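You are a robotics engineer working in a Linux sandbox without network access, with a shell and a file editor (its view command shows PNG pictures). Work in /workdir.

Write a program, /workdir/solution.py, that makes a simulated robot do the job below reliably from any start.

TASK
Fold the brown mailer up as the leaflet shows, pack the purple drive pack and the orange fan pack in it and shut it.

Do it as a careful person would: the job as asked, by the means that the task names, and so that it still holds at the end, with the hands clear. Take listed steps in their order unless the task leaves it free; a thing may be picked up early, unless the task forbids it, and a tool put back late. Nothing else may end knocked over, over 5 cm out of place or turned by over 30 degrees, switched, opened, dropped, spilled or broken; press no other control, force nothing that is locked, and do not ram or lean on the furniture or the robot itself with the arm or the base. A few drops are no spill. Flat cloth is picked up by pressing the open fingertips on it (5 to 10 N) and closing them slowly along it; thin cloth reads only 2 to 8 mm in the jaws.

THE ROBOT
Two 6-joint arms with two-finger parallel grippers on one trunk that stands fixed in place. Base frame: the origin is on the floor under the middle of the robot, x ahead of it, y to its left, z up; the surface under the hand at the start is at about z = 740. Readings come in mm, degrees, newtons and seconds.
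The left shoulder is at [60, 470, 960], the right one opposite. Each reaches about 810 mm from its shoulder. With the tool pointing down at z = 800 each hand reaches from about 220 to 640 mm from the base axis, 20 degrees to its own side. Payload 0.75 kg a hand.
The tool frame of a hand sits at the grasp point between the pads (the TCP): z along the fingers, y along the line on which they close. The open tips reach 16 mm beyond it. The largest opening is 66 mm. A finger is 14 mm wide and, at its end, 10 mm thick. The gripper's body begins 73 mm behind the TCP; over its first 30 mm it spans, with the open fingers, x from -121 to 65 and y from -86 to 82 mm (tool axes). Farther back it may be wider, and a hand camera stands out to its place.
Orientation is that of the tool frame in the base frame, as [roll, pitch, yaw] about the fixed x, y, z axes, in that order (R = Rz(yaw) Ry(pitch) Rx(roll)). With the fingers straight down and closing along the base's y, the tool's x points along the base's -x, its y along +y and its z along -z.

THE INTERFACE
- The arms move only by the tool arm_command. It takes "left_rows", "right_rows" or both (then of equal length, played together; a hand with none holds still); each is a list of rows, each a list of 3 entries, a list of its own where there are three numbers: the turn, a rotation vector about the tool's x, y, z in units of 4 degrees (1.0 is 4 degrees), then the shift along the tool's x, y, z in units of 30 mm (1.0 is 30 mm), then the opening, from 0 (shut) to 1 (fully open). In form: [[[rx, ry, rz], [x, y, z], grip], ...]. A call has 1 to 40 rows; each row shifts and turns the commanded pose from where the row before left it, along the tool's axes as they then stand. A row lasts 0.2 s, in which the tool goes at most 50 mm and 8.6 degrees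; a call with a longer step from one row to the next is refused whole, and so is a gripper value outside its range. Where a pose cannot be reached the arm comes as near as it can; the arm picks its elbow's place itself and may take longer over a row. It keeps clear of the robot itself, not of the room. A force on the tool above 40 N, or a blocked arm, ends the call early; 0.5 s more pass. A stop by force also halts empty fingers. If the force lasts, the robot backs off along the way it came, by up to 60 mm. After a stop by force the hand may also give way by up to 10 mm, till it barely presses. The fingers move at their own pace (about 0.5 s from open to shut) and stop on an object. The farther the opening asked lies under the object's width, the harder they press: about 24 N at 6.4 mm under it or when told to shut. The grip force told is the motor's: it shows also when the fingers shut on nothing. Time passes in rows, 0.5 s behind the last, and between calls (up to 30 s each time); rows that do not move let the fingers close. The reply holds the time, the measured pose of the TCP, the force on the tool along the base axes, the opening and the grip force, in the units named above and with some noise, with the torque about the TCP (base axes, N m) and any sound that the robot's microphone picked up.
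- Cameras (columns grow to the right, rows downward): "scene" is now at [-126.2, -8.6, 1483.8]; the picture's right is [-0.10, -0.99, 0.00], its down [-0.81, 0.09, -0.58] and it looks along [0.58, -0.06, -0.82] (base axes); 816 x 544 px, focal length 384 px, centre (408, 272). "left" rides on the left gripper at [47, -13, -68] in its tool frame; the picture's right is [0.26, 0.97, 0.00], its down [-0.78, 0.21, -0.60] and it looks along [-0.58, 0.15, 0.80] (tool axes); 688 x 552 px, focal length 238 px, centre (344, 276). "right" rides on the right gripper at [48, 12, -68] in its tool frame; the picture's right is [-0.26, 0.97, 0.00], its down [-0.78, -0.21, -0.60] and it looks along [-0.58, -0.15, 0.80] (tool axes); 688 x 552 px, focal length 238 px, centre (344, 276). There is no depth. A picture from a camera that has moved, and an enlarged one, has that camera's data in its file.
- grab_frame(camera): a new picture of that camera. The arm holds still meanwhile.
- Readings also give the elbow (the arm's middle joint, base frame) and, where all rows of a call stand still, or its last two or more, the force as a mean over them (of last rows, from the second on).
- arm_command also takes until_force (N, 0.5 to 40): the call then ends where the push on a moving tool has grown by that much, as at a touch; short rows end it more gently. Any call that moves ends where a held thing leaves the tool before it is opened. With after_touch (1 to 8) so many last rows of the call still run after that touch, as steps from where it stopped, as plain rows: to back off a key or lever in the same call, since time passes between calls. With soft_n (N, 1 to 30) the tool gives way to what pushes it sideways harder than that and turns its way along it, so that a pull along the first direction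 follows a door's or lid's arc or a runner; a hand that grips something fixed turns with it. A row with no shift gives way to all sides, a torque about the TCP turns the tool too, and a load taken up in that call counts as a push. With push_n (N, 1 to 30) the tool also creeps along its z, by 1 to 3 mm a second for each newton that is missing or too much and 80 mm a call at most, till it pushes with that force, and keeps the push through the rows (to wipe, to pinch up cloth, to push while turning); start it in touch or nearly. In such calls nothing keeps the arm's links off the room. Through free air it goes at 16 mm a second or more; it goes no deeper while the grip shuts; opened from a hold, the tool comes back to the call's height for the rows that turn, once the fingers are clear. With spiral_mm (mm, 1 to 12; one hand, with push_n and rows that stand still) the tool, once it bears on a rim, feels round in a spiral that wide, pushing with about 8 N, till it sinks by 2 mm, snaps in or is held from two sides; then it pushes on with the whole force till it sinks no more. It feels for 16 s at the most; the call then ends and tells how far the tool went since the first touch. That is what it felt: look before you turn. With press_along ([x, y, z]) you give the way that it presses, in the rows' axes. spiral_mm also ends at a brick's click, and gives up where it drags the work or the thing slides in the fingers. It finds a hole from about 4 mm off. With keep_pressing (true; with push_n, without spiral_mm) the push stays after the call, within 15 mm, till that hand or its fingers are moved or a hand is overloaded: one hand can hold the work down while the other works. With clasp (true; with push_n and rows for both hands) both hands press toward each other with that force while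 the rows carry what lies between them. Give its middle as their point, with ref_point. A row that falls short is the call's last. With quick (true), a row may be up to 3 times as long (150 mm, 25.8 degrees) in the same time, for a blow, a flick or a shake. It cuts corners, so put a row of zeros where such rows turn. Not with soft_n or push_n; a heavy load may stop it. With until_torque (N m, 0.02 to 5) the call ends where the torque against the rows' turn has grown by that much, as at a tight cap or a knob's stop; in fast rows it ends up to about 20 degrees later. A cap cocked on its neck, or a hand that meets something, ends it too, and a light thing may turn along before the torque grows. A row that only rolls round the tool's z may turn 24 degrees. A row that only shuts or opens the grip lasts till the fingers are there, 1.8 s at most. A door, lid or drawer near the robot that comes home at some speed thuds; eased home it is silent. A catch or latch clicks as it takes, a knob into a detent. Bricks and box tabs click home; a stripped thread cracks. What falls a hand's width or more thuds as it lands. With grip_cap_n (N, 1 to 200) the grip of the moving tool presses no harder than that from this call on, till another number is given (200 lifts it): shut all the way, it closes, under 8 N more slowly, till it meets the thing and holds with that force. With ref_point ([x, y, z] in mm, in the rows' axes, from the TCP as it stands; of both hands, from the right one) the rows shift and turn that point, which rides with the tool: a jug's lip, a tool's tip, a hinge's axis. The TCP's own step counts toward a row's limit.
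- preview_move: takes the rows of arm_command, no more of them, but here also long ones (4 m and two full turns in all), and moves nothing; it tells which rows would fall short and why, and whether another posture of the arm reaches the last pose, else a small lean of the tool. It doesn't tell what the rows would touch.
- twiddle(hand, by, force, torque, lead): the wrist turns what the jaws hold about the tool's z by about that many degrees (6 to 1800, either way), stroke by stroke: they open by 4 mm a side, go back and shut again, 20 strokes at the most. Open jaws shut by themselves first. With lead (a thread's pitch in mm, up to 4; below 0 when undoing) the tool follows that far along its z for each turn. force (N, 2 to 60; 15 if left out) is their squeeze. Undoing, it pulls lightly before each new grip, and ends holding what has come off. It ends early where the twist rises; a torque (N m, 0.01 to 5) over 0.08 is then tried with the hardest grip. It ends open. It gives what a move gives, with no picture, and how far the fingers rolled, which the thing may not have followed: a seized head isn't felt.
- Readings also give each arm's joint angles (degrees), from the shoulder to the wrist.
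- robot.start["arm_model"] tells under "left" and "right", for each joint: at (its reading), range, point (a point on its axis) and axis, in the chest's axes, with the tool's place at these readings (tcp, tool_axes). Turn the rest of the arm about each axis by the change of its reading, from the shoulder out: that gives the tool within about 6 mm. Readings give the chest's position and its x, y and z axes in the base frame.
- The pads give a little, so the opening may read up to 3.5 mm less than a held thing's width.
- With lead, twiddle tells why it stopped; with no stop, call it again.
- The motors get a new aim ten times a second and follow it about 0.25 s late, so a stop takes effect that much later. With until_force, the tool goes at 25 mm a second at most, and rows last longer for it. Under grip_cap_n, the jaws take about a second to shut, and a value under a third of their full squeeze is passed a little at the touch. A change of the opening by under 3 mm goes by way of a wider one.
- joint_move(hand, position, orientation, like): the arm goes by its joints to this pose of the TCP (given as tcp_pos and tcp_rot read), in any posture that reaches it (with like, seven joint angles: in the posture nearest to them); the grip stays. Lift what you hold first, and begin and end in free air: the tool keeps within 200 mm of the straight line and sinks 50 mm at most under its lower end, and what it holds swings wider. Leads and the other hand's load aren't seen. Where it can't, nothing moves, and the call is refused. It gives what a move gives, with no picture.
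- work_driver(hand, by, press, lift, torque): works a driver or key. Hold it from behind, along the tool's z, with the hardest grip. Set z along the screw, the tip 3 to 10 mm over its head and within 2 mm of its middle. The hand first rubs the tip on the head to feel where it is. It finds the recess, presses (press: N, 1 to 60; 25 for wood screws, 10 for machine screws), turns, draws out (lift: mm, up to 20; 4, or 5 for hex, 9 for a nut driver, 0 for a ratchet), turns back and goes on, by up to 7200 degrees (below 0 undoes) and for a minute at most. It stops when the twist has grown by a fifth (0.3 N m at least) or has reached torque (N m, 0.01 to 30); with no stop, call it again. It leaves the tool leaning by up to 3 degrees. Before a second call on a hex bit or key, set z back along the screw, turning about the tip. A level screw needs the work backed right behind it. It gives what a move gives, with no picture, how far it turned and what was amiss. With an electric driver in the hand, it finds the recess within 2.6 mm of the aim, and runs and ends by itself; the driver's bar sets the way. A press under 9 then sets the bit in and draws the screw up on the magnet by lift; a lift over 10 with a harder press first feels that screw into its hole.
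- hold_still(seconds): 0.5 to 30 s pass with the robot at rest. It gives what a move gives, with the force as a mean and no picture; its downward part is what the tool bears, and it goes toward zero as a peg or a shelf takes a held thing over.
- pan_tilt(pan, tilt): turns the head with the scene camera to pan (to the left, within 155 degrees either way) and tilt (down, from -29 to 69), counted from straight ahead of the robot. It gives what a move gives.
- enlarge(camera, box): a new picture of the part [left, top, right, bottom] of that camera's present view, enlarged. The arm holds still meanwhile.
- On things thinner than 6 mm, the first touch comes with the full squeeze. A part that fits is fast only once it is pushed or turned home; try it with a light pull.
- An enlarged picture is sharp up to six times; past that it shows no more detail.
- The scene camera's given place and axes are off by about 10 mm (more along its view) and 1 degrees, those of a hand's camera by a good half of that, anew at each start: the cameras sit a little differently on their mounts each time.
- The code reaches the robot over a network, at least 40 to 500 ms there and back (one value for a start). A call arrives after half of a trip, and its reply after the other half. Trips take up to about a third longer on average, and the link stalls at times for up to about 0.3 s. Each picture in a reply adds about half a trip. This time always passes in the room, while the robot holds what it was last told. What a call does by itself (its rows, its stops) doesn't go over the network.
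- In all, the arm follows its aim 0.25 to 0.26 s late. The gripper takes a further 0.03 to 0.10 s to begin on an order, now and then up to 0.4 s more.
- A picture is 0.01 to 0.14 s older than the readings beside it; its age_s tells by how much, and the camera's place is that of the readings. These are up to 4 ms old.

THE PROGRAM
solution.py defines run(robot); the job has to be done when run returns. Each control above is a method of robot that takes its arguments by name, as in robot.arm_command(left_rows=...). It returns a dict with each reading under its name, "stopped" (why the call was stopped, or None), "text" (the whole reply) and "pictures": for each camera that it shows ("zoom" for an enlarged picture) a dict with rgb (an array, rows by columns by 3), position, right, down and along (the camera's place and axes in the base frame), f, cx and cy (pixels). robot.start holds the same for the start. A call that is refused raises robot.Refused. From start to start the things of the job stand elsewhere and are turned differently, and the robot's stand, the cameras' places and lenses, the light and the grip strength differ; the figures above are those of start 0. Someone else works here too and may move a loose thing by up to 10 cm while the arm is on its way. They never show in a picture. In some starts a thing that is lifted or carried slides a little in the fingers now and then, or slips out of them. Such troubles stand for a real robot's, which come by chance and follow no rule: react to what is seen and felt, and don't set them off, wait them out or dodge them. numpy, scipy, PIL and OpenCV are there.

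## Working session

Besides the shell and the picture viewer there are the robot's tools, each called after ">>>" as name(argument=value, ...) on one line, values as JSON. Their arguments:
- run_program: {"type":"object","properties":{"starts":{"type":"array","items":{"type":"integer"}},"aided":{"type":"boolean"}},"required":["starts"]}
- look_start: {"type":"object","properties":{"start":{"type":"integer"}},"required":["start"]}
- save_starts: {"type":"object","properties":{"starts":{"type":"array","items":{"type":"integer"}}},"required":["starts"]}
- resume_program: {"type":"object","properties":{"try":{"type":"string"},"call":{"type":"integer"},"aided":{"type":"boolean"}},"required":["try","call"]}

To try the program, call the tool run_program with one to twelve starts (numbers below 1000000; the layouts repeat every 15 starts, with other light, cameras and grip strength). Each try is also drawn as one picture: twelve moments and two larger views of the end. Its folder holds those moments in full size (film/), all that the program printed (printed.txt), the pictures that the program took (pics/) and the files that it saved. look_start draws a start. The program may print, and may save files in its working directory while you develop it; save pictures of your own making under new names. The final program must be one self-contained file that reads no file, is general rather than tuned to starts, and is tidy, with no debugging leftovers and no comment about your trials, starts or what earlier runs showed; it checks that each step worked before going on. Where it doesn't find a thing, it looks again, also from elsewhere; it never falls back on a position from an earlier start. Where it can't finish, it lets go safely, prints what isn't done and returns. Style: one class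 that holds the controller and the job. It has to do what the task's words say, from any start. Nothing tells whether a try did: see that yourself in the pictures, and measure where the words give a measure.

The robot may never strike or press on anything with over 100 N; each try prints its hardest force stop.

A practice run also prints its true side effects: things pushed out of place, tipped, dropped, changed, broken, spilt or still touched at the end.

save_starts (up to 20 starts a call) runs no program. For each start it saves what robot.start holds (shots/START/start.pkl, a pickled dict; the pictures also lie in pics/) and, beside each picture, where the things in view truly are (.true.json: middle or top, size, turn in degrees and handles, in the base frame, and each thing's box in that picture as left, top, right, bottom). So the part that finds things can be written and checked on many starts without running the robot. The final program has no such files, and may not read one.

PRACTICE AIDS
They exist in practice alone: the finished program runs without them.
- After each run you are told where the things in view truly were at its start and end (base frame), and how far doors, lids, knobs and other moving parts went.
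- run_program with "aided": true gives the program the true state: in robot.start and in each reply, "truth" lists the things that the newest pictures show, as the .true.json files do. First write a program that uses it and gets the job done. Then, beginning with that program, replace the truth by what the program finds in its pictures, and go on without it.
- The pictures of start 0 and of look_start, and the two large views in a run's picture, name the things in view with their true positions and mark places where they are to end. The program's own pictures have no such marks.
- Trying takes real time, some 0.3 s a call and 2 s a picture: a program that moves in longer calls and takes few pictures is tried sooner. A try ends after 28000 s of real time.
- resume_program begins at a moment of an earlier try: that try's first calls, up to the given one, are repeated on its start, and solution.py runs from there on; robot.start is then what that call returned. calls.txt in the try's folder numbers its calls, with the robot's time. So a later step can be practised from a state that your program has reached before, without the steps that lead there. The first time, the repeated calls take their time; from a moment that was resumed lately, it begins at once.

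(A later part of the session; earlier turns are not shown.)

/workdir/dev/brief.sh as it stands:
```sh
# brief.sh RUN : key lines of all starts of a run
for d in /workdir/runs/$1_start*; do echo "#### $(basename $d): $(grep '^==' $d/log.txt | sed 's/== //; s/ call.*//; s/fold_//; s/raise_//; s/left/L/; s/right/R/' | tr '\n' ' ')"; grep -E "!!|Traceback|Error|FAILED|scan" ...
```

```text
truly, parts that move: brown mailer right outer wall turns from 90 (shut) to 0 (open) degrees: -0 at the start, -0 to 90.4 on the way, 89.5 at the end; brown mailer right wall top turns from 90 (shut) to 0 (open) degrees: -0 at the start, -0 to 100.2 on the way, 92.3 at the end; brown mailer right inner wall turns from 90 (shut) to 0 (open) degrees: -0 at the start, -0 to 107.7 on the way, 86.9 at the end; brown mailer left outer wall turns from 90 (shut) to 0 (open) degrees: -0 at the start, -0.1 to 89.8 on the way, 89.5 at the end; brown mailer left front ear turns from 90 (shut) to 0 (open) degrees: -0 at the start, -12.5 to 141.3 on the way, 89.4 at the end; brown mailer right front ear turns from 90 (shut) to 0 (open) degrees: -0 at the start, -12.5 to 137.6 on the way, 89.4 at the end; brown mailer right back ear turns from 90 (shut) to 0 (open) degrees: 0 at the start, -1.1 to 162.5 on the way, 89.4 at the end; brown mailer left wall top turns from 90 (shut) to 0 (open) degrees: -0 at the start, -0.1 to 90.1 on the way, 87.5 at the end
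The mailer is folded, packed and shut.

start 9: the program ran to its end; ended at 1413 s after 484 calls; force stops 0; side effects: none; picture: runs/055_start9/film.png
truly, at the start (base frame, mm): brown mailer middle [379.0, 54.0, 741.0], turned -112.0 degrees; purple drive pack middle [608.0, 269.0, 748.0], turned 136.0 degrees; brown mailer inside top [383.0, 52.0, 742.0], turned -112.0 degrees; orange fan pack middle [352.0, -252.0, 748.0], turned -55.0 degrees; brown mailer right wall top middle [320.0, -89.0, 741.0], turned to -0.0 degrees (shut 90.0, open 0.0); brown mailer right inner wall middle [309.0, -116.0, 741.0], turned to -0.0 degrees (shut 90.0, open 0.0); brown mailer right outer wall middle [332.0, -61.0, 741.0], turned to -0.0 degrees (shut 90.0, open 0.0); brown mailer right back ear middle [404.0, -81.0, 741.0], turned to 0.0 degrees (shut 90.0, open 0.0); brown mailer right front ear middle [266.0, -24.0, 741.0], turned to -0.0 degrees (shut 90.0, open 0.0); brown mailer right lid wing middle [479.0, -105.0, 741.0], turned to 0.0 degrees (shut 90.0, open 0.0); blue processor pack middle [477.0, -211.0, 748.0], turned -106.0 degrees; brown mailer back wall middle [450.0, 24.0, 741.0], turned to -0.0 degrees (shut 90.0, open 0.0); brown mailer left front ear middle [354.0, 188.0, 741.0], turned to -0.0 degrees (shut 90.0, open 0.0); brown mailer left outer wall middle [426.0, 168.0, 741.0], turned to -0.0 degrees (shut 90.0, open 0.0); brown mailer left wall top middle [438.0, 196.0, 741.0], turned to -0.0 degrees (shut 90.0, open 0.0); brown mailer front wall middle [309.0, 83.0, 741.0], turned to 0.0 degrees (shut 90.0, open 0.0)
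truly, at the end (base frame, mm): brown mailer middle [411.0, 33.0, 741.0], turned -95.0 degrees; purple drive pack middle [418.0, 63.0, 750.0], turned 85.0 degrees; brown mailer inside top [415.0, 33.0, 742.0], turned -95.0 degrees; orange fan pack middle [416.0, -21.0, 750.0], turned 93.0 degrees; thumb nut middle [436.0, -377.0, 766.0], turned -90.0 degrees; thumb nut middle [436.0, -413.0, 766.0], turned -90.0 degrees; thumb nut middle [436.0, -449.0, 766.0], turned -90.0 degrees; thumb nut middle [436.0, -485.0, 766.0], turned -90.0 degrees; green memory pack middle [447.0, 370.0, 748.0], turned 33.0 degrees; new processor middle [436.0, -542.0, 758.0], turned -87.0 degrees; white fan plug middle [528.0, -390.0, 758.0], turned -90.0 degrees; finned heatsink middle [536.0, -505.0, 758.0], turned -94.0 degrees; blue processor pack middle [477.0, -211.0, 748.0], turned -106.0 degrees; brown mailer left wall top middle [419.0, 126.0, 797.0], turned to 94.2 degrees (shut 90.0, open 0.0); fan lead middle [596.0, -415.0, 759.0]; brown mailer left outer wall middle [420.0, 129.0, 769.0], turned to 89.5 degrees (shut 90.0, open 0.0)
truly, parts that move: brown mailer right wall top turns from 90 (shut) to 0 (open) degrees: -0 at the start, -0.1 to 96.3 on the way, 90.7 at the end; brown mailer right inner wall turns from 90 (shut) to 0 (open) degrees: -0 at the start, -0.1 to 108.4 on the way, 88.5 at the end; brown mailer right outer wall turns from 90 (shut) to 0 (open) degrees: -0 at the start, -0.1 to 90.5 on the way, 89.5 at the end; brown mailer right back ear turns from 90 (shut) to 0 (open) degrees: 0 at the start, -1.2 to 161.2 on the way, 91.2 at the end; brown mailer right front ear turns from 90 (shut) to 0 (open) degrees: -0 at the start, -27.7 to 143.1 on the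 way, 89.4 at the end; brown mailer right lid wing turns from 90 (shut) to 0 (open) degrees: 0 at the start, -11.9 to 157.3 on the way, 93.5 at the end; brown mailer back wall turns from 90 (shut) to 0 (open) degrees: -0 at the start, -0.1 to 143.8 on the way, 91.4 at the end; brown mailer left front ear turns from 90 (shut) to 0 (open) degrees: -0 at the start, -27.7 to 139.3 on the way, 89.4 at the end
The mailer is folded, packed and shut.

start 7: the program ran to its end; ended at 1784 s after 561 calls; force stops 0; side effects: none; picture: runs/055_start7/film.png
truly, at the start (base frame, mm): brown mailer middle [402.0, -7.0, 741.0], turned -124.0 degrees; purple drive pack middle [572.0, 236.0, 748.0], turned 92.0 degrees; brown mailer inside top [406.0, -9.0, 742.0], turned -124.0 degrees; orange fan pack middle [345.0, -281.0, 748.0], turned 27.0 degrees; brown mailer right outer wall middle [333.0, -109.0, 741.0], turned to -0.0 degrees (shut 90.0, open 0.0); brown mailer right wall top middle [316.0, -134.0, 741.0], turned to -0.0 degrees (shut 90.0, open 0.0); brown mailer right inner wall middle [299.0, -159.0, 741.0], turned to -0.0 degrees (shut 90.0, open 0.0); brown mailer right back ear middle [400.0, -143.0, 741.0], turned to 0.0 degrees (shut 90.0, open 0.0); brown mailer right front ear middle [276.0, -59.0, 741.0], turned to -0.0 degrees (shut 90.0, open 0.0); brown mailer left front ear middle [405.0, 130.0, 741.0], turned to -0.0 degrees (shut 90.0, open 0.0); brown mailer right lid wing middle [468.0, -182.0, 741.0], turned to 0.0 degrees (shut 90.0, open 0.0); brown mailer back wall middle [466.0, -50.0, 741.0], turned to -0.0 degrees (shut 90.0, open 0.0); green memory pack middle [406.0, 272.0, 748.0], turned 20.0 degrees; brown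 mailer front wall middle [339.0, 36.0, 741.0], turned to 0.0 degrees (shut 90.0, open 0.0); brown mailer lid middle [528.0, -92.0, 741.0], turned to -0.0 degrees (shut 90.0, open 0.0); brown mailer left outer wall middle [472.0, 96.0, 741.0], turned to -0.0 degrees (shut 90.0, open 0.0)
truly, at the end (base frame, mm): brown mailer middle [432.0, -58.0, 741.0], turned -83.0 degrees; purple drive pack middle [432.0, -28.0, 750.0], turned 97.0 degrees; brown mailer inside top [436.0, -58.0, 742.0], turned -83.0 degrees; orange fan pack middle [441.0, -110.0, 750.0], turned -173.0 degrees; thumb nut middle [436.0, -477.0, 766.0], turned -90.0 degrees; blue processor pack middle [440.0, -363.0, 748.0], turned -69.0 degrees; thumb nut middle [436.0, -513.0, 766.0], turned -90.0 degrees; green memory pack middle [406.0, 272.0, 748.0], turned 20.0 degrees; thumb nut middle [436.0, -549.0, 766.0], turned -90.0 degrees; thumb nut middle [436.0, -585.0, 766.0], turned -90.0 degrees; white fan plug middle [528.0, -490.0, 758.0], turned -90.0 degrees; brown mailer right wall top middle [445.0, -151.0, 797.0], turned to 93.7 degrees (shut 90.0, open 0.0); brown mailer right front ear middle [416.0, -155.0, 769.0], turned to 89.4 degrees (shut 90.0, open 0.0); brown mailer right outer wall middle [445.0, -154.0, 769.0], turned to 89.5 degrees (shut 90.0, open 0.0); brown mailer right lid wing middle [443.0, -144.0, 775.0], turned to 92.4 degrees (shut 90.0, open 0.0); brown mailer right inner wall middle [444.0, -149.0, 769.0], turned to 85.6 degrees (shut 90.0, open 0.0)
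truly, parts that move: brown mailer right outer wall turns from 90 (shut) to 0 (open) degrees: -0 at the start, -0 to 90.6 on the way, 89.5 at the end; brown mailer right wall top turns from 90 (shut) to 0 (open) degrees: -0 at the start, -7.3 to 96.1 on the way, 93.7 at the end; brown mailer right inner wall turns from 90 (shut) to 0 (open) degrees: -0 at the start, -0.1 to 115.3 on the way, 85.6 at the end; brown mailer right back ear turns from 90 (shut) to 0 (open) degrees: 0 at the start, -12.2 to 165.6 on the way, 89.4 at the end; brown mailer right front ear turns from 90 (shut) to 0 (open) degrees: -0 at the start, -24.3 to 141.3 on the way, 89.4 at the end; brown mailer left front ear turns from 90 (shut) to 0 (open) degrees: -0 at the start, -24.3 to 142.8 on the way, 89.4 at the end; brown mailer right lid wing turns from 90 (shut) to 0 (open) degrees: 0 at the start, -20.6 to 155.6 on the way, 92.4 at the end; brown mailer back wall turns from 90 (shut) to 0 (open) degrees: -0 at the start, -0 to 146.5 on the way, 91.4 at the end
The mailer is folded, packed and shut.

start 8: the program ran to its end; ended at 1467 s after 497 calls; force stops 0; side effects: none; picture: runs/055_start8/film.png
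truly, at the start (base frame, mm): brown mailer middle [330.0, -57.0, 741.0], turned -92.0 degrees; purple drive pack middle [498.0, 160.0, 748.0], turned 42.0 degrees; brown mailer inside top [334.0, -57.0, 742.0], turned -92.0 degrees; orange fan pack middle [293.0, -331.0, 748.0], turned 34.0 degrees; black adapter pack middle [422.0, -272.0, 748.0], turned -108.0 degrees; brown mailer right back ear middle [401.0, -174.0, 741.0], turned to 0.0 degrees (shut 90.0, open 0.0); brown mailer right inner wall middle [324.0, -241.0, 741.0], turned to -0.0 degrees (shut 90.0, open 0.0); brown mailer right wall top middle [325.0, -211.0, 741.0], turned to -0.0 degrees (shut 90.0, open 0.0); brown mailer right lid wing middle [479.0, -171.0, 741.0], turned to 0.0 degrees (shut 90.0, open 0.0); brown mailer right outer wall middle [326.0, -181.0, 741.0], turned to -0.0 degrees (shut 90.0, open 0.0); brown mailer left wall top middle [336.0, 97.0, 741.0], turned to -0.0 degrees (shut 90.0, open 0.0); blue processor pack middle [379.0, -420.0, 748.0], turned -99.0 degrees; brown mailer left inner wall middle [337.0, 127.0, 741.0], turned to -0.0 degrees (shut 90.0, open 0.0); brown mailer left outer wall middle [335.0, 67.0, 741.0], turned to -0.0 degrees (shut 90.0, open 0.0); brown mailer left back ear middle [409.0, 54.0, 741.0], turned to 0.0 degrees (shut 90.0, open 0.0); brown mailer left front ear middle [260.0, 60.0, 741.0], turned to -0.0 degrees (shut 90.0, open 0.0)
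truly, at the end (base frame, mm): brown mailer middle [383.0, -53.0, 741.0], turned -95.0 degrees; purple drive pack middle [389.0, -25.0, 750.0], turned -93.0 degrees; brown mailer inside top [387.0, -54.0, 742.0], turned -95.0 degrees; orange fan pack middle [380.0, -107.0, 750.0], turned 175.0 degrees; blue processor pack middle [379.0, -420.0, 748.0], turned -99.0 degrees; thumb nut middle [386.0, -527.0, 766.0], turned -90.0 degrees; green memory pack middle [352.0, 250.0, 748.0], turned 5.0 degrees; black adapter pack middle [422.0, -273.0, 748.0], turned -109.0 degrees; thumb nut middle [386.0, -563.0, 766.0], turned -90.0 degrees; thumb nut middle [386.0, -599.0, 766.0], turned -90.0 degrees; brown mailer right wall top middle [375.0, -147.0, 797.0], turned to 94.3 degrees (shut 90.0, open 0.0); white fan plug middle [478.0, -540.0, 758.0], turned -90.0 degrees; brown mailer right outer wall middle [375.0, -149.0, 769.0], turned to 89.5 degrees (shut 90.0, open 0.0); brown mailer right front ear middle [346.0, -144.0, 769.0], turned to 89.4 degrees (shut 90.0, open 0.0); brown mailer right lid wing middle [376.0, -139.0, 775.0], turned to 93.2 degrees (shut 90.0, open 0.0); brown mailer right inner wall middle [376.0, -144.0, 769.0], turned to 84.9 degrees (shut 90.0, open 0.0)
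truly, parts that move: brown mailer right back ear turns from 90 (shut) to 0 (open) degrees: 0 at the start, -11.9 to 159.8 on the way, 89.4 at the end; brown mailer right inner wall turns from 90 (shut) to 0 (open) degrees: -0 at the start, -0.1 to 107.5 on the way, 84.9 at the end; brown mailer right wall top turns from 90 (shut) to 0 (open) degrees: -0 at the start, -0.1 to 96.3 on the way, 94.3 at the end; brown mailer right lid wing turns from 90 (shut) to 0 (open) degrees: 0 at the start, -24.9 to 156.8 on the way, 93.2 at the end; brown mailer right outer wall turns from 90 (shut) to 0 (open) degrees: -0 at the start, -0 to 90.5 on the way, 89.5 at the end; brown mailer left wall top turns from 90 (shut) to 0 (open) degrees: -0 at the start, -0 to 93.4 on the way, 91.5 at the end; brown mailer left inner wall turns from 90 (shut) to 0 (open) degrees: -0 at the start, -0 to 107.6 on the way, 87.8 at the end; brown mailer left outer wall turns from 90 (shut) to 0 (open) degrees: -0 at the start, -0 to 91 on the way, 89.5 at the end
The mailer is folded, packed and shut.

start 10: the program ran to its end; ended at 1368 s after 465 calls; force stops 0; side effects: none; picture: runs/055_start10/film.png
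truly, at the start (base frame, mm): brown mailer middle [392.0, 6.0, 741.0], turned -96.0 degrees; purple drive pack middle [620.0, 278.0, 748.0], turned 66.0 degrees; brown mailer inside top [396.0, 6.0, 742.0], turned -96.0 degrees; orange fan pack middle [399.0, -386.0, 748.0], turned 79.0 degrees; brown mailer right front ear middle [306.0, -100.0, 741.0], turned to -0.0 degrees (shut 90.0, open 0.0); brown mailer right wall top middle [376.0, -147.0, 741.0], turned to -0.0 degrees (shut 90.0, open 0.0); brown mailer right inner wall middle [373.0, -177.0, 741.0], turned to -0.0 degrees (shut 90.0, open 0.0); brown mailer right outer wall middle [379.0, -117.0, 741.0], turned to -0.0 degrees (shut 90.0, open 0.0); brown mailer right back ear middle [455.0, -115.0, 741.0], turned to 0.0 degrees (shut 90.0, open 0.0); brown mailer front wall middle [316.0, 14.0, 741.0], turned to 0.0 degrees (shut 90.0, open 0.0); brown mailer back wall middle [468.0, -2.0, 741.0], turned to -0.0 degrees (shut 90.0, open 0.0); brown mailer right lid wing middle [533.0, -117.0, 741.0], turned to 0.0 degrees (shut 90.0, open 0.0); brown mailer lid middle [543.0, -10.0, 741.0], turned to -0.0 degrees (shut 90.0, open 0.0); brown mailer left front ear middle [330.0, 128.0, 741.0], turned to -0.0 degrees (shut 90.0, open 0.0); brown mailer left outer wall middle [405.0, 130.0, 741.0], turned to -0.0 degrees (shut 90.0, open 0.0); black adapter pack middle [603.0, -237.0, 748.0], turned -55.0 degrees
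truly, at the end (base frame, mm): brown mailer middle [421.0, 11.0, 741.0], turned -94.0 degrees; purple drive pack middle [426.0, 40.0, 750.0], turned -94.0 degrees; brown mailer inside top [425.0, 11.0, 742.0], turned -94.0 degrees; orange fan pack middle [424.0, -42.0, 750.0], turned -179.0 degrees; thumb nut middle [436.0, -477.0, 766.0], turned -90.0 degrees; thumb nut middle [436.0, -513.0, 766.0], turned -90.0 degrees; thumb nut middle [436.0, -549.0, 766.0], turned -90.0 degrees; green memory pack middle [445.0, 276.0, 748.0], turned -12.0 degrees; thumb nut middle [436.0, -585.0, 766.0], turned -90.0 degrees; blue processor pack middle [524.0, -362.0, 748.0], turned -96.0 degrees; white fan plug middle [528.0, -490.0, 758.0], turned -90.0 degrees; brown mailer left wall top middle [427.0, 104.0, 797.0], turned to 92.2 degrees (shut 90.0, open 0.0); new processor middle [436.0, -642.0, 758.0], turned -87.0 degrees; brown mailer left outer wall middle [428.0, 107.0, 769.0], turned to 89.5 degrees (shut 90.0, open 0.0); brown mailer left inner wall middle [427.0, 101.0, 770.0], turned to 87.1 degrees (shut 90.0, open 0.0); brown mailer left lid wing middle [427.0, 97.0, 775.0], turned to 93.0 degrees (shut 90.0, open 0.0)
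truly, parts that move: brown mailer right front ear turns from 90 (shut) to 0 (open) degrees: -0 at the start, -20.2 to 143.8 on the way, 89.4 at the end; brown mailer right wall top turns from 90 (shut) to 0 (open) degrees: -0 at the start, -0.1 to 101.9 on the way, 92.2 at the end; brown mailer right inner wall turns from 90 (shut) to 0 (open) degrees: -0 at the start, -0 to 108.2 on the way, 87 at the end; brown mailer right outer wall turns from 90 (shut) to 0 (open) degrees: -0 at the start, -0 to 90.4 on the way, 89.5 at the end; brown mailer right back ear turns from 90 (shut) to 0 (open) degrees: 0 at the start, -1.2 to 161.7 on the way, 90 at the end; brown mailer front wall turns from 90 (shut) to 0 (open) degrees: 0 at the start, 0 to 146.2 on the way, 86.6 at the end; brown mailer back wall turns from 90 (shut) to 0 (open) degrees: -0 at the start, -0 to 146.4 on the way, 91.4 at the end; brown mailer right lid wing turns from 90 (shut) to 0 (open) degrees: 0 at the start, -11.2 to 157.7 on the way, 93 at the end
The mailer is folded, packed and shut.

start 12: the program ran to its end; ended at 1595 s after 523 calls; force stops 0; side effects: none; picture: runs/055_start12/film.png
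truly, at the start (base frame, mm): brown mailer middle [324.0, 5.0, 741.0], turned -80.0 degrees; purple drive pack middle [597.0, 283.0, 748.0], turned 131.0 degrees; brown mailer inside top [328.0, 5.0, 742.0], turned -80.0 degrees; orange fan pack middle [387.0, -316.0, 748.0], turned 93.0 degrees; brown mailer left wall top middle [298.0, 157.0, 741.0], turned to -0.0 degrees (shut 90.0, open 0.0); brown mailer left outer wall middle [303.0, 127.0, 741.0], turned to -0.0 degrees (shut 90.0, open 0.0); brown mailer right outer wall middle [345.0, -118.0, 741.0], turned to -0.0 degrees (shut 90.0, open 0.0); brown mailer left inner wall middle [293.0, 186.0, 741.0], turned to -0.0 degrees (shut 90.0, open 0.0); brown mailer right wall top middle [350.0, -147.0, 741.0], turned to -0.0 degrees (shut 90.0, open 0.0); brown mailer left back ear middle [378.0, 130.0, 741.0], turned to 0.0 degrees (shut 90.0, open 0.0); brown mailer right inner wall middle [355.0, -177.0, 741.0], turned to -0.0 degrees (shut 90.0, open 0.0); brown mailer right front ear middle [269.0, -121.0, 741.0], turned to -0.0 degrees (shut 90.0, open 0.0); brown mailer right back ear middle [417.0, -95.0, 741.0], turned to 0.0 degrees (shut 90.0, open 0.0); brown mailer left front ear middle [231.0, 105.0, 741.0], turned to -0.0 degrees (shut 90.0, open 0.0); brown mailer left lid wing middle [456.0, 137.0, 741.0], turned to 0.0 degrees (shut 90.0, open 0.0); blue processor pack middle [310.0, -278.0, 748.0], turned -95.0 degrees
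truly, at the end (base frame, mm): brown mailer middle [393.0, 23.0, 741.0], turned -96.0 degrees; purple drive pack middle [400.0, 52.0, 750.0], turned 85.0 degrees; brown mailer inside top [397.0, 23.0, 742.0], turned -96.0 degrees; orange fan pack middle [396.0, -29.0, 750.0], turned -93.0 degrees; thumb nut middle [386.0, -427.0, 766.0], turned -90.0 degrees; thumb nut middle [386.0, -463.0, 766.0], turned -90.0 degrees; thumb nut middle [386.0, -499.0, 766.0], turned -90.0 degrees; blue processor pack middle [310.0, -278.0, 748.0], turned -95.0 degrees; thumb nut middle [386.0, -535.0, 766.0], turned -90.0 degrees; green memory pack middle [436.0, 316.0, 748.0], turned -7.0 degrees; white fan plug middle [478.0, -440.0, 758.0], turned -90.0 degrees; new processor middle [386.0, -592.0, 758.0], turned -87.0 degrees; fan lead middle [546.0, -464.0, 759.0]; finned heatsink middle [486.0, -555.0, 758.0], turned -94.0 degrees; brown mailer left wall top middle [403.0, 116.0, 797.0], turned to 91.6 degrees (shut 90.0, open 0.0); brown mailer left outer wall middle [403.0, 119.0, 769.0], turned to 89.5 degrees (shut 90.0, open 0.0)
truly, parts that move: brown mailer left wall top turns from 90 (shut) to 0 (open) degrees: -0 at the start, -0.1 to 92.8 on the way, 91.6 at the end; brown mailer left outer wall turns from 90 (shut) to 0 (open) degrees: -0 at the start, -0 to 90.7 on the way, 89.5 at the end; brown mailer right outer wall turns from 90 (shut) to 0 (open) degrees: -0 at the start, -0.1 to 90 on the way, 89.5 at the end; brown mailer left inner wall turns from 90 (shut) to 0 (open) degrees: -0 at the start, -0 to 109.2 on the way, 87.7 at the end; brown mailer right wall top turns from 90 (shut) to 0 (open) degrees: -0 at the start, -0.1 to 100.2 on the way, 93.3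 at the end; brown mailer left back ear turns from 90 (shut) to 0 (open) degrees: 0 at the start, -7.5 to 160.9 on the way, 89.4 at the end; brown mailer right inner wall turns from 90 (shut) to 0 (open) degrees: -0 at the start, -0.1 to 108.4 on the way, 86 at the end; brown mailer right front ear turns from 90 (shut) to 0 (open) degrees: -0 at the start, -23.4 to 142 on the way, 89.4 at the end
The mailer is folded, packed and shut.

start 17: the program ran to its end; ended at 1515 s after 474 calls; force stops 0; side effects: none; picture: runs/055_start17/film.png
truly, at the start (base frame, mm): brown mailer middle [334.0, 105.0, 741.0], turned -100.0 degrees; purple drive pack middle [562.0, 410.0, 748.0], turned -141.0 degrees; brown mailer inside top [338.0, 104.0, 742.0], turned -100.0 degrees; orange fan pack middle [324.0, -240.0, 748.0], turned 175.0 degrees; brown mailer left outer wall middle [356.0, 227.0, 741.0], turned to -0.0 degrees (shut 90.0, open 0.0); brown mailer left wall top middle [361.0, 257.0, 741.0], turned to -0.0 degrees (shut 90.0, open 0.0); brown mailer left inner wall middle [366.0, 286.0, 741.0], turned to -0.0 degrees (shut 90.0, open 0.0); brown mailer left front ear middle [281.0, 231.0, 741.0], turned to -0.0 degrees (shut 90.0, open 0.0); brown mailer left back ear middle [428.0, 205.0, 741.0], turned to 0.0 degrees (shut 90.0, open 0.0); brown mailer right wall top middle [307.0, -47.0, 741.0], turned to -0.0 degrees (shut 90.0, open 0.0); brown mailer right inner wall middle [302.0, -76.0, 741.0], turned to -0.0 degrees (shut 90.0, open 0.0); brown mailer right outer wall middle [313.0, -17.0, 741.0], turned to -0.0 degrees (shut 90.0, open 0.0); brown mailer right front ear middle [241.0, 6.0, 741.0], turned to -0.0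 degrees (shut 90.0, open 0.0); brown mailer front wall middle [259.0, 118.0, 741.0], turned to 0.0 degrees (shut 90.0, open 0.0); green memory pack middle [364.0, 379.0, 748.0], turned 15.0 degrees; brown mailer back wall middle [410.0, 92.0, 741.0], turned to -0.0 degrees (shut 90.0, open 0.0)
truly, at the end (base frame, mm): brown mailer middle [395.0, 60.0, 741.0], turned -97.0 degrees; purple drive pack middle [403.0, 88.0, 750.0], turned 84.0 degrees; brown mailer inside top [399.0, 59.0, 742.0], turned -97.0 degrees; orange fan pack middle [396.0, 5.0, 750.0], turned -96.0 degrees; thumb nut middle [386.0, -399.0, 766.0], turned -90.0 degrees; thumb nut middle [386.0, -363.0, 766.0], turned -90.0 degrees; thumb nut middle [386.0, -435.0, 766.0], turned -90.0 degrees; thumb nut middle [386.0, -327.0, 766.0], turned -90.0 degrees; green memory pack middle [364.0, 379.0, 748.0], turned 15.0 degrees; new processor middle [386.0, -492.0, 758.0], turned -87.0 degrees; white fan plug middle [478.0, -340.0, 758.0], turned -90.0 degrees; finned heatsink middle [486.0, -455.0, 758.0], turned -94.0 degrees; brown mailer left wall top middle [407.0, 153.0, 797.0], turned to 92.4 degrees (shut 90.0, open 0.0); blue processor pack middle [419.0, -207.0, 748.0], turned -114.0 degrees; fan lead middle [546.0, -365.0, 759.0]; brown mailer left outer wall middle [407.0, 155.0, 769.0], turned to 89.5 degrees (shut 90.0, open 0.0)
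truly, parts that move: brown mailer left outer wall turns from 90 (shut) to 0 (open) degrees: -0 at the start, -0.1 to 89.8 on the way, 89.5 at the end; brown mailer left wall top turns from 90 (shut) to 0 (open) degrees: -0 at the start, -0 to 100 on the way, 92.4 at the end; brown mailer left inner wall turns from 90 (shut) to 0 (open) degrees: -0 at the start, -0 to 108 on the way, 86.8 at the end; brown mailer left front ear turns from 90 (shut) to 0 (open) degrees: -0 at the start, -23.1 to 140.7 on the way, 89.4 at the end; brown mailer left back ear turns from 90 (shut) to 0 (open) degrees: 0 at the start, -13 to 162 on the way, 89.4 at the end; brown mailer right wall top turns from 90 (shut) to 0 (open) degrees: -0 at the start, -0 to 100.8 on the way, 91.4 at the end; brown mailer right inner wall turns from 90 (shut) to 0 (open) degrees: -0 at the start, -0 to 108.2 on the way, 87.8 at the end; brown mailer right outer wall turns from 90 (shut) to 0 (open) degrees: -0 at the start, -0.1 to 90.5 on the way, 89.5 at the end
The mailer is folded, packed and shut.

start 18: the program ran to its end; ended at 1506 s after 463 calls; force stops 0; side effects: none; picture: runs/055_start18/film.png
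truly, at the start (base frame, mm): brown mailer middle [366.0, -50.0, 741.0], turned -93.0 degrees; purple drive pack middle [660.0, 277.0, 748.0], turned 158.0 degrees; brown mailer inside top [370.0, -50.0, 742.0], turned -93.0 degrees; orange fan pack middle [354.0, -324.0, 748.0], turned 33.0 degrees; black adapter pack middle [475.0, -244.0, 748.0], turned -115.0 degrees; brown mailer right inner wall middle [355.0, -234.0, 741.0], turned to -0.0 degrees (shut 90.0, open 0.0); blue processor pack middle [479.0, -361.0, 748.0], turned -91.0 degrees; brown mailer right wall top middle [357.0, -204.0, 741.0], turned to -0.0 degrees (shut 90.0, open 0.0); brown mailer right back ear middle [434.0, -169.0, 741.0], turned to 0.0 degrees (shut 90.0, open 0.0); brown mailer right outer wall middle [359.0, -174.0, 741.0], turned to -0.0 degrees (shut 90.0, open 0.0); brown mailer right lid wing middle [512.0, -167.0, 741.0], turned to 0.0 degrees (shut 90.0, open 0.0); thumb nut middle [436.0, -477.0, 766.0], turned -90.0 degrees; brown mailer right front ear middle [285.0, -160.0, 741.0], turned to -0.0 degrees (shut 90.0, open 0.0); thumb nut middle [436.0, -513.0, 766.0], turned -90.0 degrees; brown mailer back wall middle [442.0, -55.0, 741.0], turned to -0.0 degrees (shut 90.0, open 0.0); white fan plug middle [528.0, -490.0, 758.0], turned -90.0 degrees
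truly, at the end (base frame, mm): brown mailer middle [407.0, -35.0, 741.0], turned -94.0 degrees; purple drive pack middle [413.0, -10.0, 750.0], turned -92.0 degrees; brown mailer inside top [411.0, -35.0, 742.0], turned -94.0 degrees; orange fan pack middle [413.0, -88.0, 750.0], turned 177.0 degrees; thumb nut middle [436.0, -477.0, 766.0], turned -90.0 degrees; thumb nut middle [436.0, -513.0, 766.0], turned -90.0 degrees; blue processor pack middle [479.0, -361.0, 748.0], turned -91.0 degrees; green memory pack middle [430.0, 268.0, 748.0], turned 29.0 degrees; thumb nut middle [436.0, -549.0, 766.0], turned -90.0 degrees; thumb nut middle [436.0, -585.0, 766.0], turned -90.0 degrees; black adapter pack middle [475.0, -244.0, 748.0], turned -115.0 degrees; white fan plug middle [528.0, -490.0, 758.0], turned -90.0 degrees; brown mailer right wall top middle [401.0, -129.0, 797.0], turned to 94.5 degrees (shut 90.0, open 0.0); brown mailer right front ear middle [371.0, -127.0, 769.0], turned to 89.4 degrees (shut 90.0, open 0.0); brown mailer right outer wall middle [400.0, -131.0, 769.0], turned to 89.5 degrees (shut 90.0, open 0.0); brown mailer right lid wing middle [401.0, -121.0, 775.0], turned to 92.9 degrees (shut 90.0, open 0.0)
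truly, parts that move: brown mailer right inner wall turns from 90 (shut) to 0 (open) degrees: -0 at the start, -0 to 108.7 on the way, 84.7 at the end; brown mailer right wall top turns from 90 (shut) to 0 (open) degrees: -0 at the start, -0 to 96.5 on the way, 94.5 at the end; brown mailer right back ear turns from 90 (shut) to 0 (open) degrees: 0 at the start, -11.1 to 163.7 on the way, 89.4 at the end; brown mailer right outer wall turns from 90 (shut) to 0 (open) degrees: -0 at the start, -0 to 89.8 on the way, 89.5 at the end; brown mailer right lid wing turns from 90 (shut) to 0 (open) degrees: 0 at the start, -22.1 to 156.5 on the way, 92.9 at the end; brown mailer right front ear turns from 90 (shut) to 0 (open) degrees: -0 at the start, -13.9 to 140.3 on the way, 89.4 at the end; brown mailer back wall turns from 90 (shut) to 0 (open) degrees: -0 at the start, -0 to 146 on the way, 91.4 at the end; brown mailer left outer wall turns from 90 (shut) to 0 (open) degrees: -0 at the start, -0 to 90.4 on the way, 89.5 at the end
The mailer is folded, packed and shut.

start 26: the program ran to its end; ended at 1435 s after 474 calls; force stops 0; side effects: none; picture: runs/055_start26/film.png
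truly, at the start (base frame, mm): brown mailer middle [353.0, -74.0, 741.0], turned -62.0 degrees; purple drive pack middle [462.0, 273.0, 748.0], turned 13.0 degrees; brown mailer inside top [357.0, -72.0, 742.0], turned -62.0 degrees; orange fan pack middle [295.0, -309.0, 748.0], turned 138.0 degrees; brown mailer left back ear middle [366.0, 62.0, 741.0], turned to 0.0 degrees (shut 90.0, open 0.0); brown mailer left wall top middle [282.0, 63.0, 741.0], turned to -0.0 degrees (shut 90.0, open 0.0); brown mailer left outer wall middle [296.0, 36.0, 741.0], turned to -0.0 degrees (shut 90.0, open 0.0); brown mailer left inner wall middle [268.0, 89.0, 741.0], turned to -0.0 degrees (shut 90.0, open 0.0); brown mailer left lid wing middle [438.0, 93.0, 741.0], turned to 0.0 degrees (shut 90.0, open 0.0); brown mailer left front ear middle [234.0, -7.0, 741.0], turned to -0.0 degrees (shut 90.0, open 0.0); brown mailer back wall middle [421.0, -38.0, 741.0], turned to -0.0 degrees (shut 90.0, open 0.0); brown mailer front wall middle [286.0, -109.0, 741.0], turned to 0.0 degrees (shut 90.0, open 0.0); brown mailer lid middle [488.0, -3.0, 741.0], turned to -0.0 degrees (shut 90.0, open 0.0); green memory pack middle [310.0, 275.0, 748.0], turned -4.0 degrees; brown mailer right front ear middle [340.0, -210.0, 741.0], turned to -0.0 degrees (shut 90.0, open 0.0); brown mailer tuck flap middle [552.0, 30.0, 741.0], turned to -0.0 degrees (shut 90.0, open 0.0)
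truly, at the end (base frame, mm): brown mailer middle [361.0, -22.0, 741.0], turned -90.0 degrees; purple drive pack middle [367.0, 9.0, 750.0], turned -90.0 degrees; brown mailer inside top [365.0, -22.0, 742.0], turned -90.0 degrees; orange fan pack middle [363.0, -74.0, 750.0], turned -91.0 degrees; thumb nut middle [386.0, -477.0, 766.0], turned -90.0 degrees; thumb nut middle [386.0, -513.0, 766.0], turned -90.0 degrees; blue processor pack middle [419.0, -332.0, 748.0], turned -97.0 degrees; green memory pack middle [310.0, 275.0, 748.0], turned -4.0 degrees; thumb nut middle [386.0, -549.0, 766.0], turned -90.0 degrees; white fan plug middle [478.0, -490.0, 758.0], turned -90.0 degrees; thumb nut middle [386.0, -585.0, 766.0], turned -90.0 degrees; brown mailer right wall top middle [361.0, -116.0, 797.0], turned to 92.5 degrees (shut 90.0, open 0.0); fan lead middle [546.0, -515.0, 759.0]; new processor middle [386.0, -642.0, 758.0], turned -87.0 degrees; brown mailer right outer wall middle [361.0, -118.0, 769.0], turned to 89.5 degrees (shut 90.0, open 0.0); finned heatsink middle [486.0, -605.0, 758.0], turned -94.0 degrees
truly, parts that move: brown mailer left back ear turns from 90 (shut) to 0 (open) degrees: 0 at the start, -1.1 to 159.8 on the way, 90 at the end; brown mailer left wall top turns from 90 (shut) to 0 (open) degrees: -0 at the start, -0 to 96.6 on the way, 94.3 at the end; brown mailer left outer wall turns from 90 (shut) to 0 (open) degrees: -0 at the start, -0 to 90.4 on the way, 89.6 at the end; brown mailer left inner wall turns from 90 (shut) to 0 (open) degrees: -0 at the start, -0 to 109.2 on the way, 84.9 at the end; brown mailer left lid wing turns from 90 (shut) to 0 (open) degrees: 0 at the start, -11.2 to 157 on the way, 92.7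 at the end; brown mailer left front ear turns from 90 (shut) to 0 (open) degrees: -0 at the start, -22.3 to 140.4 on the way, 89.6 at the end; brown mailer back wall turns from 90 (shut) to 0 (open) degrees: -0 at the start, -0 to 144 on the way, 91.4 at the end; brown mailer front wall turns from 90 (shut) to 0 (open) degrees: 0 at the start, 0 to 146.8 on the way, 86.3 at the end
The mailer is folded, packed and shut.

start 29: the program ran to its end; ended at 1710 s after 525 calls; force stops 0; side effects: none; picture: runs/055_start29/film.png
truly, at the start (base frame, mm): brown mailer middle [291.0, 47.0, 741.0], turned -126.0 degrees; purple drive pack middle [486.0, 275.0, 748.0], turned -27.0 degrees; brown mailer inside top [294.0, 45.0, 742.0], turned -126.0 degrees; orange fan pack middle [272.0, -300.0, 748.0], turned -11.0 degrees; brown mailer right lid wing middle [351.0, -130.0, 741.0], turned to 0.0 degrees (shut 90.0, open 0.0); brown mailer right back ear middle [284.0, -89.0, 741.0], turned to 0.0 degrees (shut 90.0, open 0.0); brown mailer tuck flap middle [472.0, -85.0, 741.0], turned to -0.0 degrees (shut 90.0, open 0.0); brown mailer lid middle [414.0, -42.0, 741.0], turned to -0.0 degrees (shut 90.0, open 0.0); blue processor pack middle [368.0, -323.0, 748.0], turned -97.0 degrees; brown mailer left front ear middle [298.0, 184.0, 741.0], turned to -0.0 degrees (shut 90.0, open 0.0); brown mailer left outer wall middle [364.0, 147.0, 741.0], turned to -0.0 degrees (shut 90.0, open 0.0); brown mailer left wall top middle [382.0, 172.0, 741.0], turned to -0.0 degrees (shut 90.0, open 0.0); brown mailer back wall middle [353.0, 2.0, 741.0], turned to -0.0 degrees (shut 90.0, open 0.0); brown mailer left inner wall middle [399.0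, 196.0, 741.0], turned to -0.0 degrees (shut 90.0, open 0.0); black adapter pack middle [579.0, -158.0, 748.0], turned -47.0 degrees; brown mailer front wall middle [229.0, 92.0, 741.0], turned to 0.0 degrees (shut 90.0, open 0.0)
truly, at the end (base frame, mm): brown mailer middle [359.0, -60.0, 741.0], turned -87.0 degrees; purple drive pack middle [360.0, -32.0, 750.0], turned -88.0 degrees; brown mailer inside top [363.0, -60.0, 742.0], turned -87.0 degrees; orange fan pack middle [360.0, -115.0, 750.0], turned -176.0 degrees; thumb nut middle [336.0, -427.0, 766.0], turned -90.0 degrees; thumb nut middle [336.0, -463.0, 766.0], turned -90.0 degrees; thumb nut middle [336.0, -499.0, 766.0], turned -90.0 degrees; blue processor pack middle [368.0, -323.0, 748.0], turned -97.0 degrees; white fan plug middle [428.0, -440.0, 758.0], turned -90.0 degrees; thumb nut middle [336.0, -535.0, 766.0], turned -90.0 degrees; green memory pack middle [266.0, 266.0, 748.0], turned 31.0 degrees; fan lead middle [496.0, -464.0, 759.0]; finned heatsink middle [436.0, -555.0, 758.0], turned -94.0 degrees; brown mailer right wall top middle [364.0, -154.0, 797.0], turned to 89.0 degrees (shut 90.0, open 0.0); new processor middle [336.0, -592.0, 758.0], turned -87.0 degrees; brown mailer right front ear middle [334.0, -155.0, 769.0], turned to 89.4 degrees (shut 90.0, open 0.0)
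truly, parts that move: brown mailer right lid wing turns from 90 (shut) to 0 (open) degrees: 0 at the start, -22.6 to 156.2 on the way, 93 at the end; brown mailer right back ear turns from 90 (shut) to 0 (open) degrees: 0 at the start, -9.2 to 162.2 on the way, 89.4 at the end; brown mailer tuck flap turns from 90 (shut) to 0 (open) degrees: -0 at the start, -0.1 to 122.9 on the way, 89 at the end; brown mailer lid turns from 90 (shut) to 0 (open) degrees: -0 at the start, -42.7 to 91.1 on the way, 90.4 at the end; brown mailer left front ear turns from 90 (shut) to 0 (open) degrees: -0 at the start, -16.7 to 139.7 on the way, 89.4 at the end; brown mailer left outer wall turns from 90 (shut) to 0 (open) degrees: -0 at the start, -0 to 90.9 on the way, 89.5 at the end; brown mailer left wall top turns from 90 (shut) to 0 (open) degrees: -0 at the start, -0 to 100.4 on the way, 94.4 at the end; brown mailer back wall turns from 90 (shut) to 0 (open) degrees: -0 at the start, -0.1 to 145 on the way, 91.4 at the end
The mailer is folded, packed and shut.
```

```bash
cd /workdir; rm -rf /tmp/src_run055; cp -r src /tmp/src_run055; cat src/*.py > dev/good055.py; T=14 bash dev/brief.sh 055; for d in runs/055_start*; do echo $d; grep "watch lid" $d/log.txt | cut -c1-100; done
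```

```text
#### 055_start0: lay_out front_R back_L ear_R_back ear_R_front ear_L_back ear_L_front side_L side_R pack_orange pack_purple crease_tuck_R wing_R wing_L lower_lid tuck_in end 
   !! moved 418 orange fan pack [372.0, 62.0, 753.0] [379.0, 39.0, 750.0]
   scan lid 36 -> 48 tuck 67 -> 22
   scan lid 90 -> 84 tuck 90 -> 70
#### 055_start1: lay_out front_L back_R ear_R_back ear_R_front ear_L_back ear_L_front side_L side_L+ side_R pack_orange pack_purple crease_tuck_L wing_L wing_R lower_lid tuck_in end 
   !! moved 190 purple drive pack [476.0, 219.0, 748.0] [508.0, 153.0, 748.0]
   !! Failed: 243 the left tab did not click home
   !! moved 384 orange fan pack [367.0, -44.0, 750.0] [368.0, -44.0, 754.0]
   !! moved 385 orange fan pack [368.0, -44.0, 754.0] [368.0, -78.0, 752.0]
   !! moved 395 orange fan pack [368.0, -78.0, 750.0] [369.0, -78.0, 754.0]
   !! moved 396 orange fan pack [369.0, -78.0, 754.0] [369.0, -90.0, 753.0]
   scan lid 36 -> 42 tuck 67 -> 58
   scan lid 90 -> 72 tuck 90 -> 82
#### 055_start10: lay_out front_R back_L ear_R_back ear_R_front ear_L_back ear_L_front side_L side_R pack_orange pack_purple crease_tuck_R wing_R wing_L lower_lid tuck_in end 
   scan left outer 27 -> 27 left top 7 -> 0 left inner 32 -> 0
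   !! moved 336 orange fan pack [414.0, -22.0, 750.0] [415.0, -22.0, 754.0]
   !! moved 337 orange fan pack [415.0, -22.0, 754.0] [422.0, -50.0, 750.0]
   !! moved 400 purple drive pack [422.0, 33.0, 750.0] [424.0, 32.0, 754.0]
   !! moved 400 orange fan pack [421.0, -49.0, 751.0] [424.0, -49.0, 754.0]
   !! moved 401 purple drive pack [424.0, 32.0, 754.0] [425.0, 32.0, 750.0]
   scan lid 36 -> 42 tuck 68 -> 58
   !! stop 446 stopped in row 1 (left hand): the held thing left the tool; the commanded pose is now the measured one
#### 055_start12: lay_out front_R back_L ear_R_back ear_R_front ear_L_back ear_L_front side_L side_L+ side_R pack_orange pack_purple crease_tuck_R wing_R wing_L lower_lid tuck_in end 
   !! Failed: 244 the left tab did not click home
   !! moved 368 orange fan pack [387.0, -316.0, 748.0] [387.0, -320.0, 749.0]
   !! moved 387 orange fan pack [388.0, -5.0, 753.0] [396.0, -32.0, 750.0]
   !! moved 397 orange fan pack [396.0, -32.0, 750.0] [397.0, -32.0, 754.0]
   scan lid 36 -> 42 tuck 64 -> 58
   scan lid 90 -> 84 tuck 90 -> 70
#### 055_start17: lay_out front_R back_L ear_R_back ear_R_front ear_L_back ear_L_front side_L side_R pack_orange pack_purple crease_tuck_R wing_R wing_L lower_lid tuck_in end 
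   !! moved 338 orange fan pack [388.0, 32.0, 753.0] [395.0, 5.0, 750.0]
   !! moved 348 orange fan pack [395.0, 5.0, 750.0] [396.0, 5.0, 755.0]
   !! moved 349 orange fan pack [396.0, 5.0, 755.0] [398.0, -3.0, 754.0]
   !! moved 350 orange fan pack [398.0, -3.0, 754.0] [398.0, 0.0, 750.0]
   !! moved 412 purple drive pack [404.0, 84.0, 750.0] [405.0, 84.0, 754.0]
   !! moved 413 orange fan pack [398.0, 0.0, 754.0] [397.0, 1.0, 750.0]
   scan lid 36 -> 48 tuck 68 -> 22
   scan lid 90 -> 84 tuck 90 -> 70
#### 055_start18: lay_out front_L back_R ear_R_back ear_R_front ear_L_back ear_L_front side_L side_R pack_orange pack_purple crease_tuck_L wing_L wing_R lower_lid tuck_in end 
   !! moved 336 orange fan pack [413.0, -54.0, 750.0] [414.0, -54.0, 754.0]
   !! moved 337 orange fan pack [414.0, -54.0, 754.0] [415.0, -88.0, 752.0]
   !! moved 401 purple drive pack [413.0, -7.0, 750.0] [415.0, -7.0, 755.0]
   !! moved 401 orange fan pack [414.0, -86.0, 751.0] [416.0, -86.0, 755.0]
   !! moved 402 purple drive pack [415.0, -7.0, 755.0] [414.0, -7.0, 750.0]
   !! moved 402 orange fan pack [416.0, -86.0, 755.0] [415.0, -86.0, 750.0]
   scan lid 36 -> 42 tuck 68 -> 58
   scan lid 90 -> 90 tuck 90 -> 58
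#### 055_start26: lay_out front_L back_R ear_R_back ear_R_front ear_L_back ear_L_front side_L side_R pack_orange pack_purple crease_tuck_L wing_L wing_R lower_lid tuck_in end 
   !! moved 339 orange fan pack [364.0, -31.0, 753.0] [365.0, -63.0, 750.0]
   !! moved 350 orange fan pack [366.0, -63.0, 753.0] [367.0, -71.0, 752.0]
   !! moved 413 orange fan pack [366.0, -71.0, 754.0] [365.0, -71.0, 750.0]
   scan lid 90 -> 90 tuck 90 -> 58
#### 055_start29: lay_out front_L back_R ear_R_back ear_R_front ear_L_back ear_L_front side_L side_R pack_orange pack_purple crease_tuck_L wing_L wing_R lower_lid tuck_in end 
   scan left outer 27 -> 27 left top 7 -> 7 left inner 32 -> 0
   !! moved 359 orange fan pack [348.0, -59.0, 753.0] [349.0, -90.0, 751.0]
   !! moved 369 orange fan pack [349.0, -90.0, 750.0] [350.0, -90.0, 754.0]
   !! moved 370 orange fan pack [350.0, -90.0, 754.0] [353.0, -101.0, 751.0]
   !! moved 381 orange fan pack [355.0, -101.0, 753.0] [356.0, -109.0, 752.0]
   !! moved 382 orange fan pack [356.0, -109.0, 752.0] [361.0, -110.0, 750.0]
   !! moved 463 purple drive pack [360.0, -29.0, 750.0] [361.0, -29.0, 754.0]
   !! moved 463 orange fan pack [361.0, -112.0, 751.0] [362.0, -112.0, 755.0]
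   !! moved 464 purple drive pack [361.0, -29.0, 754.0] [361.0, -30.0, 750.0]
   !! moved 464 orange fan pack [362.0, -112.0, 755.0] [362.0, -113.0, 750.0]
   scan lid 90 -> 90 tuck 90 -> 58
#### 055_start5: lay_out front_R back_L ear_R_back ear_R_front ear_L_back ear_L_front side_L side_R pack_orange pack_purple crease_tuck_R wing_R wing_L lower_lid tuck_in end 
   scan right outer 89 -> 90 right top 90 -> 72 right inner 90 -> 108
   !! moved 343 orange fan pack [370.0, 57.0, 753.0] [372.0, 30.0, 750.0]
   !! moved 405 purple drive pack [382.0, 111.0, 751.0] [385.0, 109.0, 755.0]
   !! moved 405 orange fan pack [374.0, 30.0, 751.0] [380.0, 28.0, 756.0]
   !! moved 406 purple drive pack [385.0, 109.0, 755.0] [384.0, 110.0, 750.0]
   !! moved 406 orange fan pack [380.0, 28.0, 756.0] [378.0, 28.0, 750.0]
   !! moved 433 purple drive pack [383.0, 112.0, 750.0] [379.0, 114.0, 750.0]
   scan lid 36 -> 42 tuck 67 -> 58
   scan lid 90 -> 90 tuck 90 -> 58
#### 055_start7: lay_out front_L back_R ear_R_back ear_R_front ear_L_back ear_L_front side_L side_R side_R+ pack_orange pack_purple crease_tuck_L wing_L wing_R lower_lid tuck_in end 
   scan left outer 27 -> 27 left top 7 -> 0 left inner 32 -> 0
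   !! Failed: 302 the right fingers are caught on the side wall
   !! moved 405 orange fan pack [419.0, -39.0, 753.0] [426.0, -70.0, 751.0]
   !! moved 416 orange fan pack [427.0, -70.0, 752.0] [431.0, -89.0, 751.0]
   !! moved 427 orange fan pack [433.0, -89.0, 753.0] [436.0, -100.0, 751.0]
   !! moved 438 orange fan pack [437.0, -100.0, 753.0] [441.0, -107.0, 752.0]
   !! moved 472 orange fan pack [442.0, -106.0, 750.0] [442.0, -107.0, 754.0]
   !! moved 499 purple drive pack [431.0, -26.0, 750.0] [433.0, -25.0, 754.0]
   scan lid 36 -> 54 tuck 67 -> 22
   scan lid 90 -> 84 tuck 90 -> 70
#### 055_start8: lay_out front_L front_L+ back_R ear_R_back ear_R_front ear_L_back ear_L_front side_L side_R pack_orange pack_purple crease_tuck_L wing_L wing_R lower_lid tuck_in end 
   scan front 86 -> 24
   scan right outer 27 -> 27 right top 7 -> 0 right inner 32 -> 0
   !! moved 360 orange fan pack [377.0, -61.0, 750.0] [378.0, -61.0, 754.0]
   !! moved 361 orange fan pack [378.0, -61.0, 754.0] [376.0, -91.0, 752.0]
   !! moved 371 orange fan pack [379.0, -92.0, 750.0] [380.0, -92.0, 755.0]
   !! moved 372 orange fan pack [380.0, -92.0, 755.0] [380.0, -103.0, 754.0]
   !! moved 435 purple drive pack [388.0, -22.0, 750.0] [390.0, -22.0, 755.0]
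   !! moved 435 orange fan pack [379.0, -104.0, 751.0] [381.0, -104.0, 755.0]
   !! moved 436 purple drive pack [390.0, -22.0, 755.0] [390.0, -22.0, 750.0]
   !! moved 436 orange fan pack [381.0, -104.0, 755.0] [382.0, -104.0, 750.0]
   scan lid 36 -> 36 tuck 67 -> 58
   scan lid 90 -> 90 tuck 90 -> 58
#### 055_start9: lay_out front_R back_L ear_R_back ear_R_front ear_L_back ear_L_front side_L side_R pack_orange pack_purple crease_tuck_R wing_R wing_L lower_lid tuck_in end 
   !! moved 345 orange fan pack [402.0, 3.0, 750.0] [403.0, 3.0, 755.0]
   !! moved 346 orange fan pack [403.0, 3.0, 755.0] [413.0, -25.0, 750.0]
   !! Failed: 359 the purple pack is not in the fingers
   !! moved 423 purple drive pack [416.0, 60.0, 750.0] [418.0, 59.0, 755.0]
   !! moved 423 orange fan pack [413.0, -25.0, 751.0] [417.0, -26.0, 755.0]
   !! moved 424 purple drive pack [418.0, 59.0, 755.0] [419.0, 59.0, 750.0]
   !! moved 424 orange fan pack [417.0, -26.0, 755.0] [416.0, -25.0, 750.0]
   scan lid 36 -> 48 tuck 66 -> 34
   scan lid 90 -> 90 tuck 90 -> 58
runs/055_start0
   watch lid 48/35.8 tuck 26/70.9 holder [ -1.1 -96.4  57.9]
   watch lid 89/90.8 tuck 70/88.7 holder [ -0.4 -97.3  56.7]
runs/055_start1
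   watch lid 40/38.1 tuck 67/69.4 holder [ 0.9 95.3 57.4]
   watch lid 80/90.7 tuck 82/88.7 holder [ 2.  97.  56.8]
runs/055_start10
   watch lid 39/37.8 tuck 67/69.4 holder [ -2.4 -97.   55.9]
   watch lid 89/90.9 tuck 90/88.6 holder [  -3.  -102.6   42.9]
runs/055_start12
   watch lid 38/36.7 tuck 69/70.9 holder [ -1.6 -94.5  60.9]
   watch lid 89/90.8 tuck 70/88.7 holder [ -1.2 -95.2  60.3]
runs/055_start17
   watch lid 48/36.4 tuck 30/69.9 holder [ -3.9 -97.2  54.6]
   watch lid 88/90.8 tuck 70/88.7 holder [ -3.6 -98.   53.6]
runs/055_start18
   watch lid 40/37.8 tuck 68/71.0 holder [ 0.6 95.5 57. ]
   watch lid 91/90.8 tuck 58/88.4 holder [ 1.2 96.2 56.5]
runs/055_start26
   watch lid 37/35.2 tuck 68/70.9 holder [-0.6 95.4 57. ]
   watch lid 90/90.8 tuck 60/88.7 holder [-0.8 95.9 56.5]
runs/055_start29
   watch lid 38/37.0 tuck 69/71.5 holder [ 0.1 94.5 57.8]
   watch lid 90/90.7 tuck 58/88.4 holder [ 0.3 94.9 57. ]
runs/055_start5
   watch lid 38/36.8 tuck 69/71.4 holder [ -3.3 -96.1  56.3]
   watch lid 91/90.7 tuck 58/88.8 holder [ -3.3 -97.5  54.9]
runs/055_start7
   watch lid 51/38.0 tuck 27/70.8 holder [-2.3 95.6 57.4]
   watch lid 89/90.8 tuck 70/88.7 holder [-1.6 96.4 56.9]
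runs/055_start8
   watch lid 36/34.8 tuck 66/67.6 holder [-2.  94.  58.4]
   watch lid 91/90.8 tuck 58/88.6 holder [-1.5 94.1 57.8]
runs/055_start9
   watch lid 39/38.2 tuck 36/68.3 holder [ -2.3 -96.8  58.9]
   watch lid 91/90.8 tuck 60/88.7 holder [ -1.7 -98.1  58. ]
```

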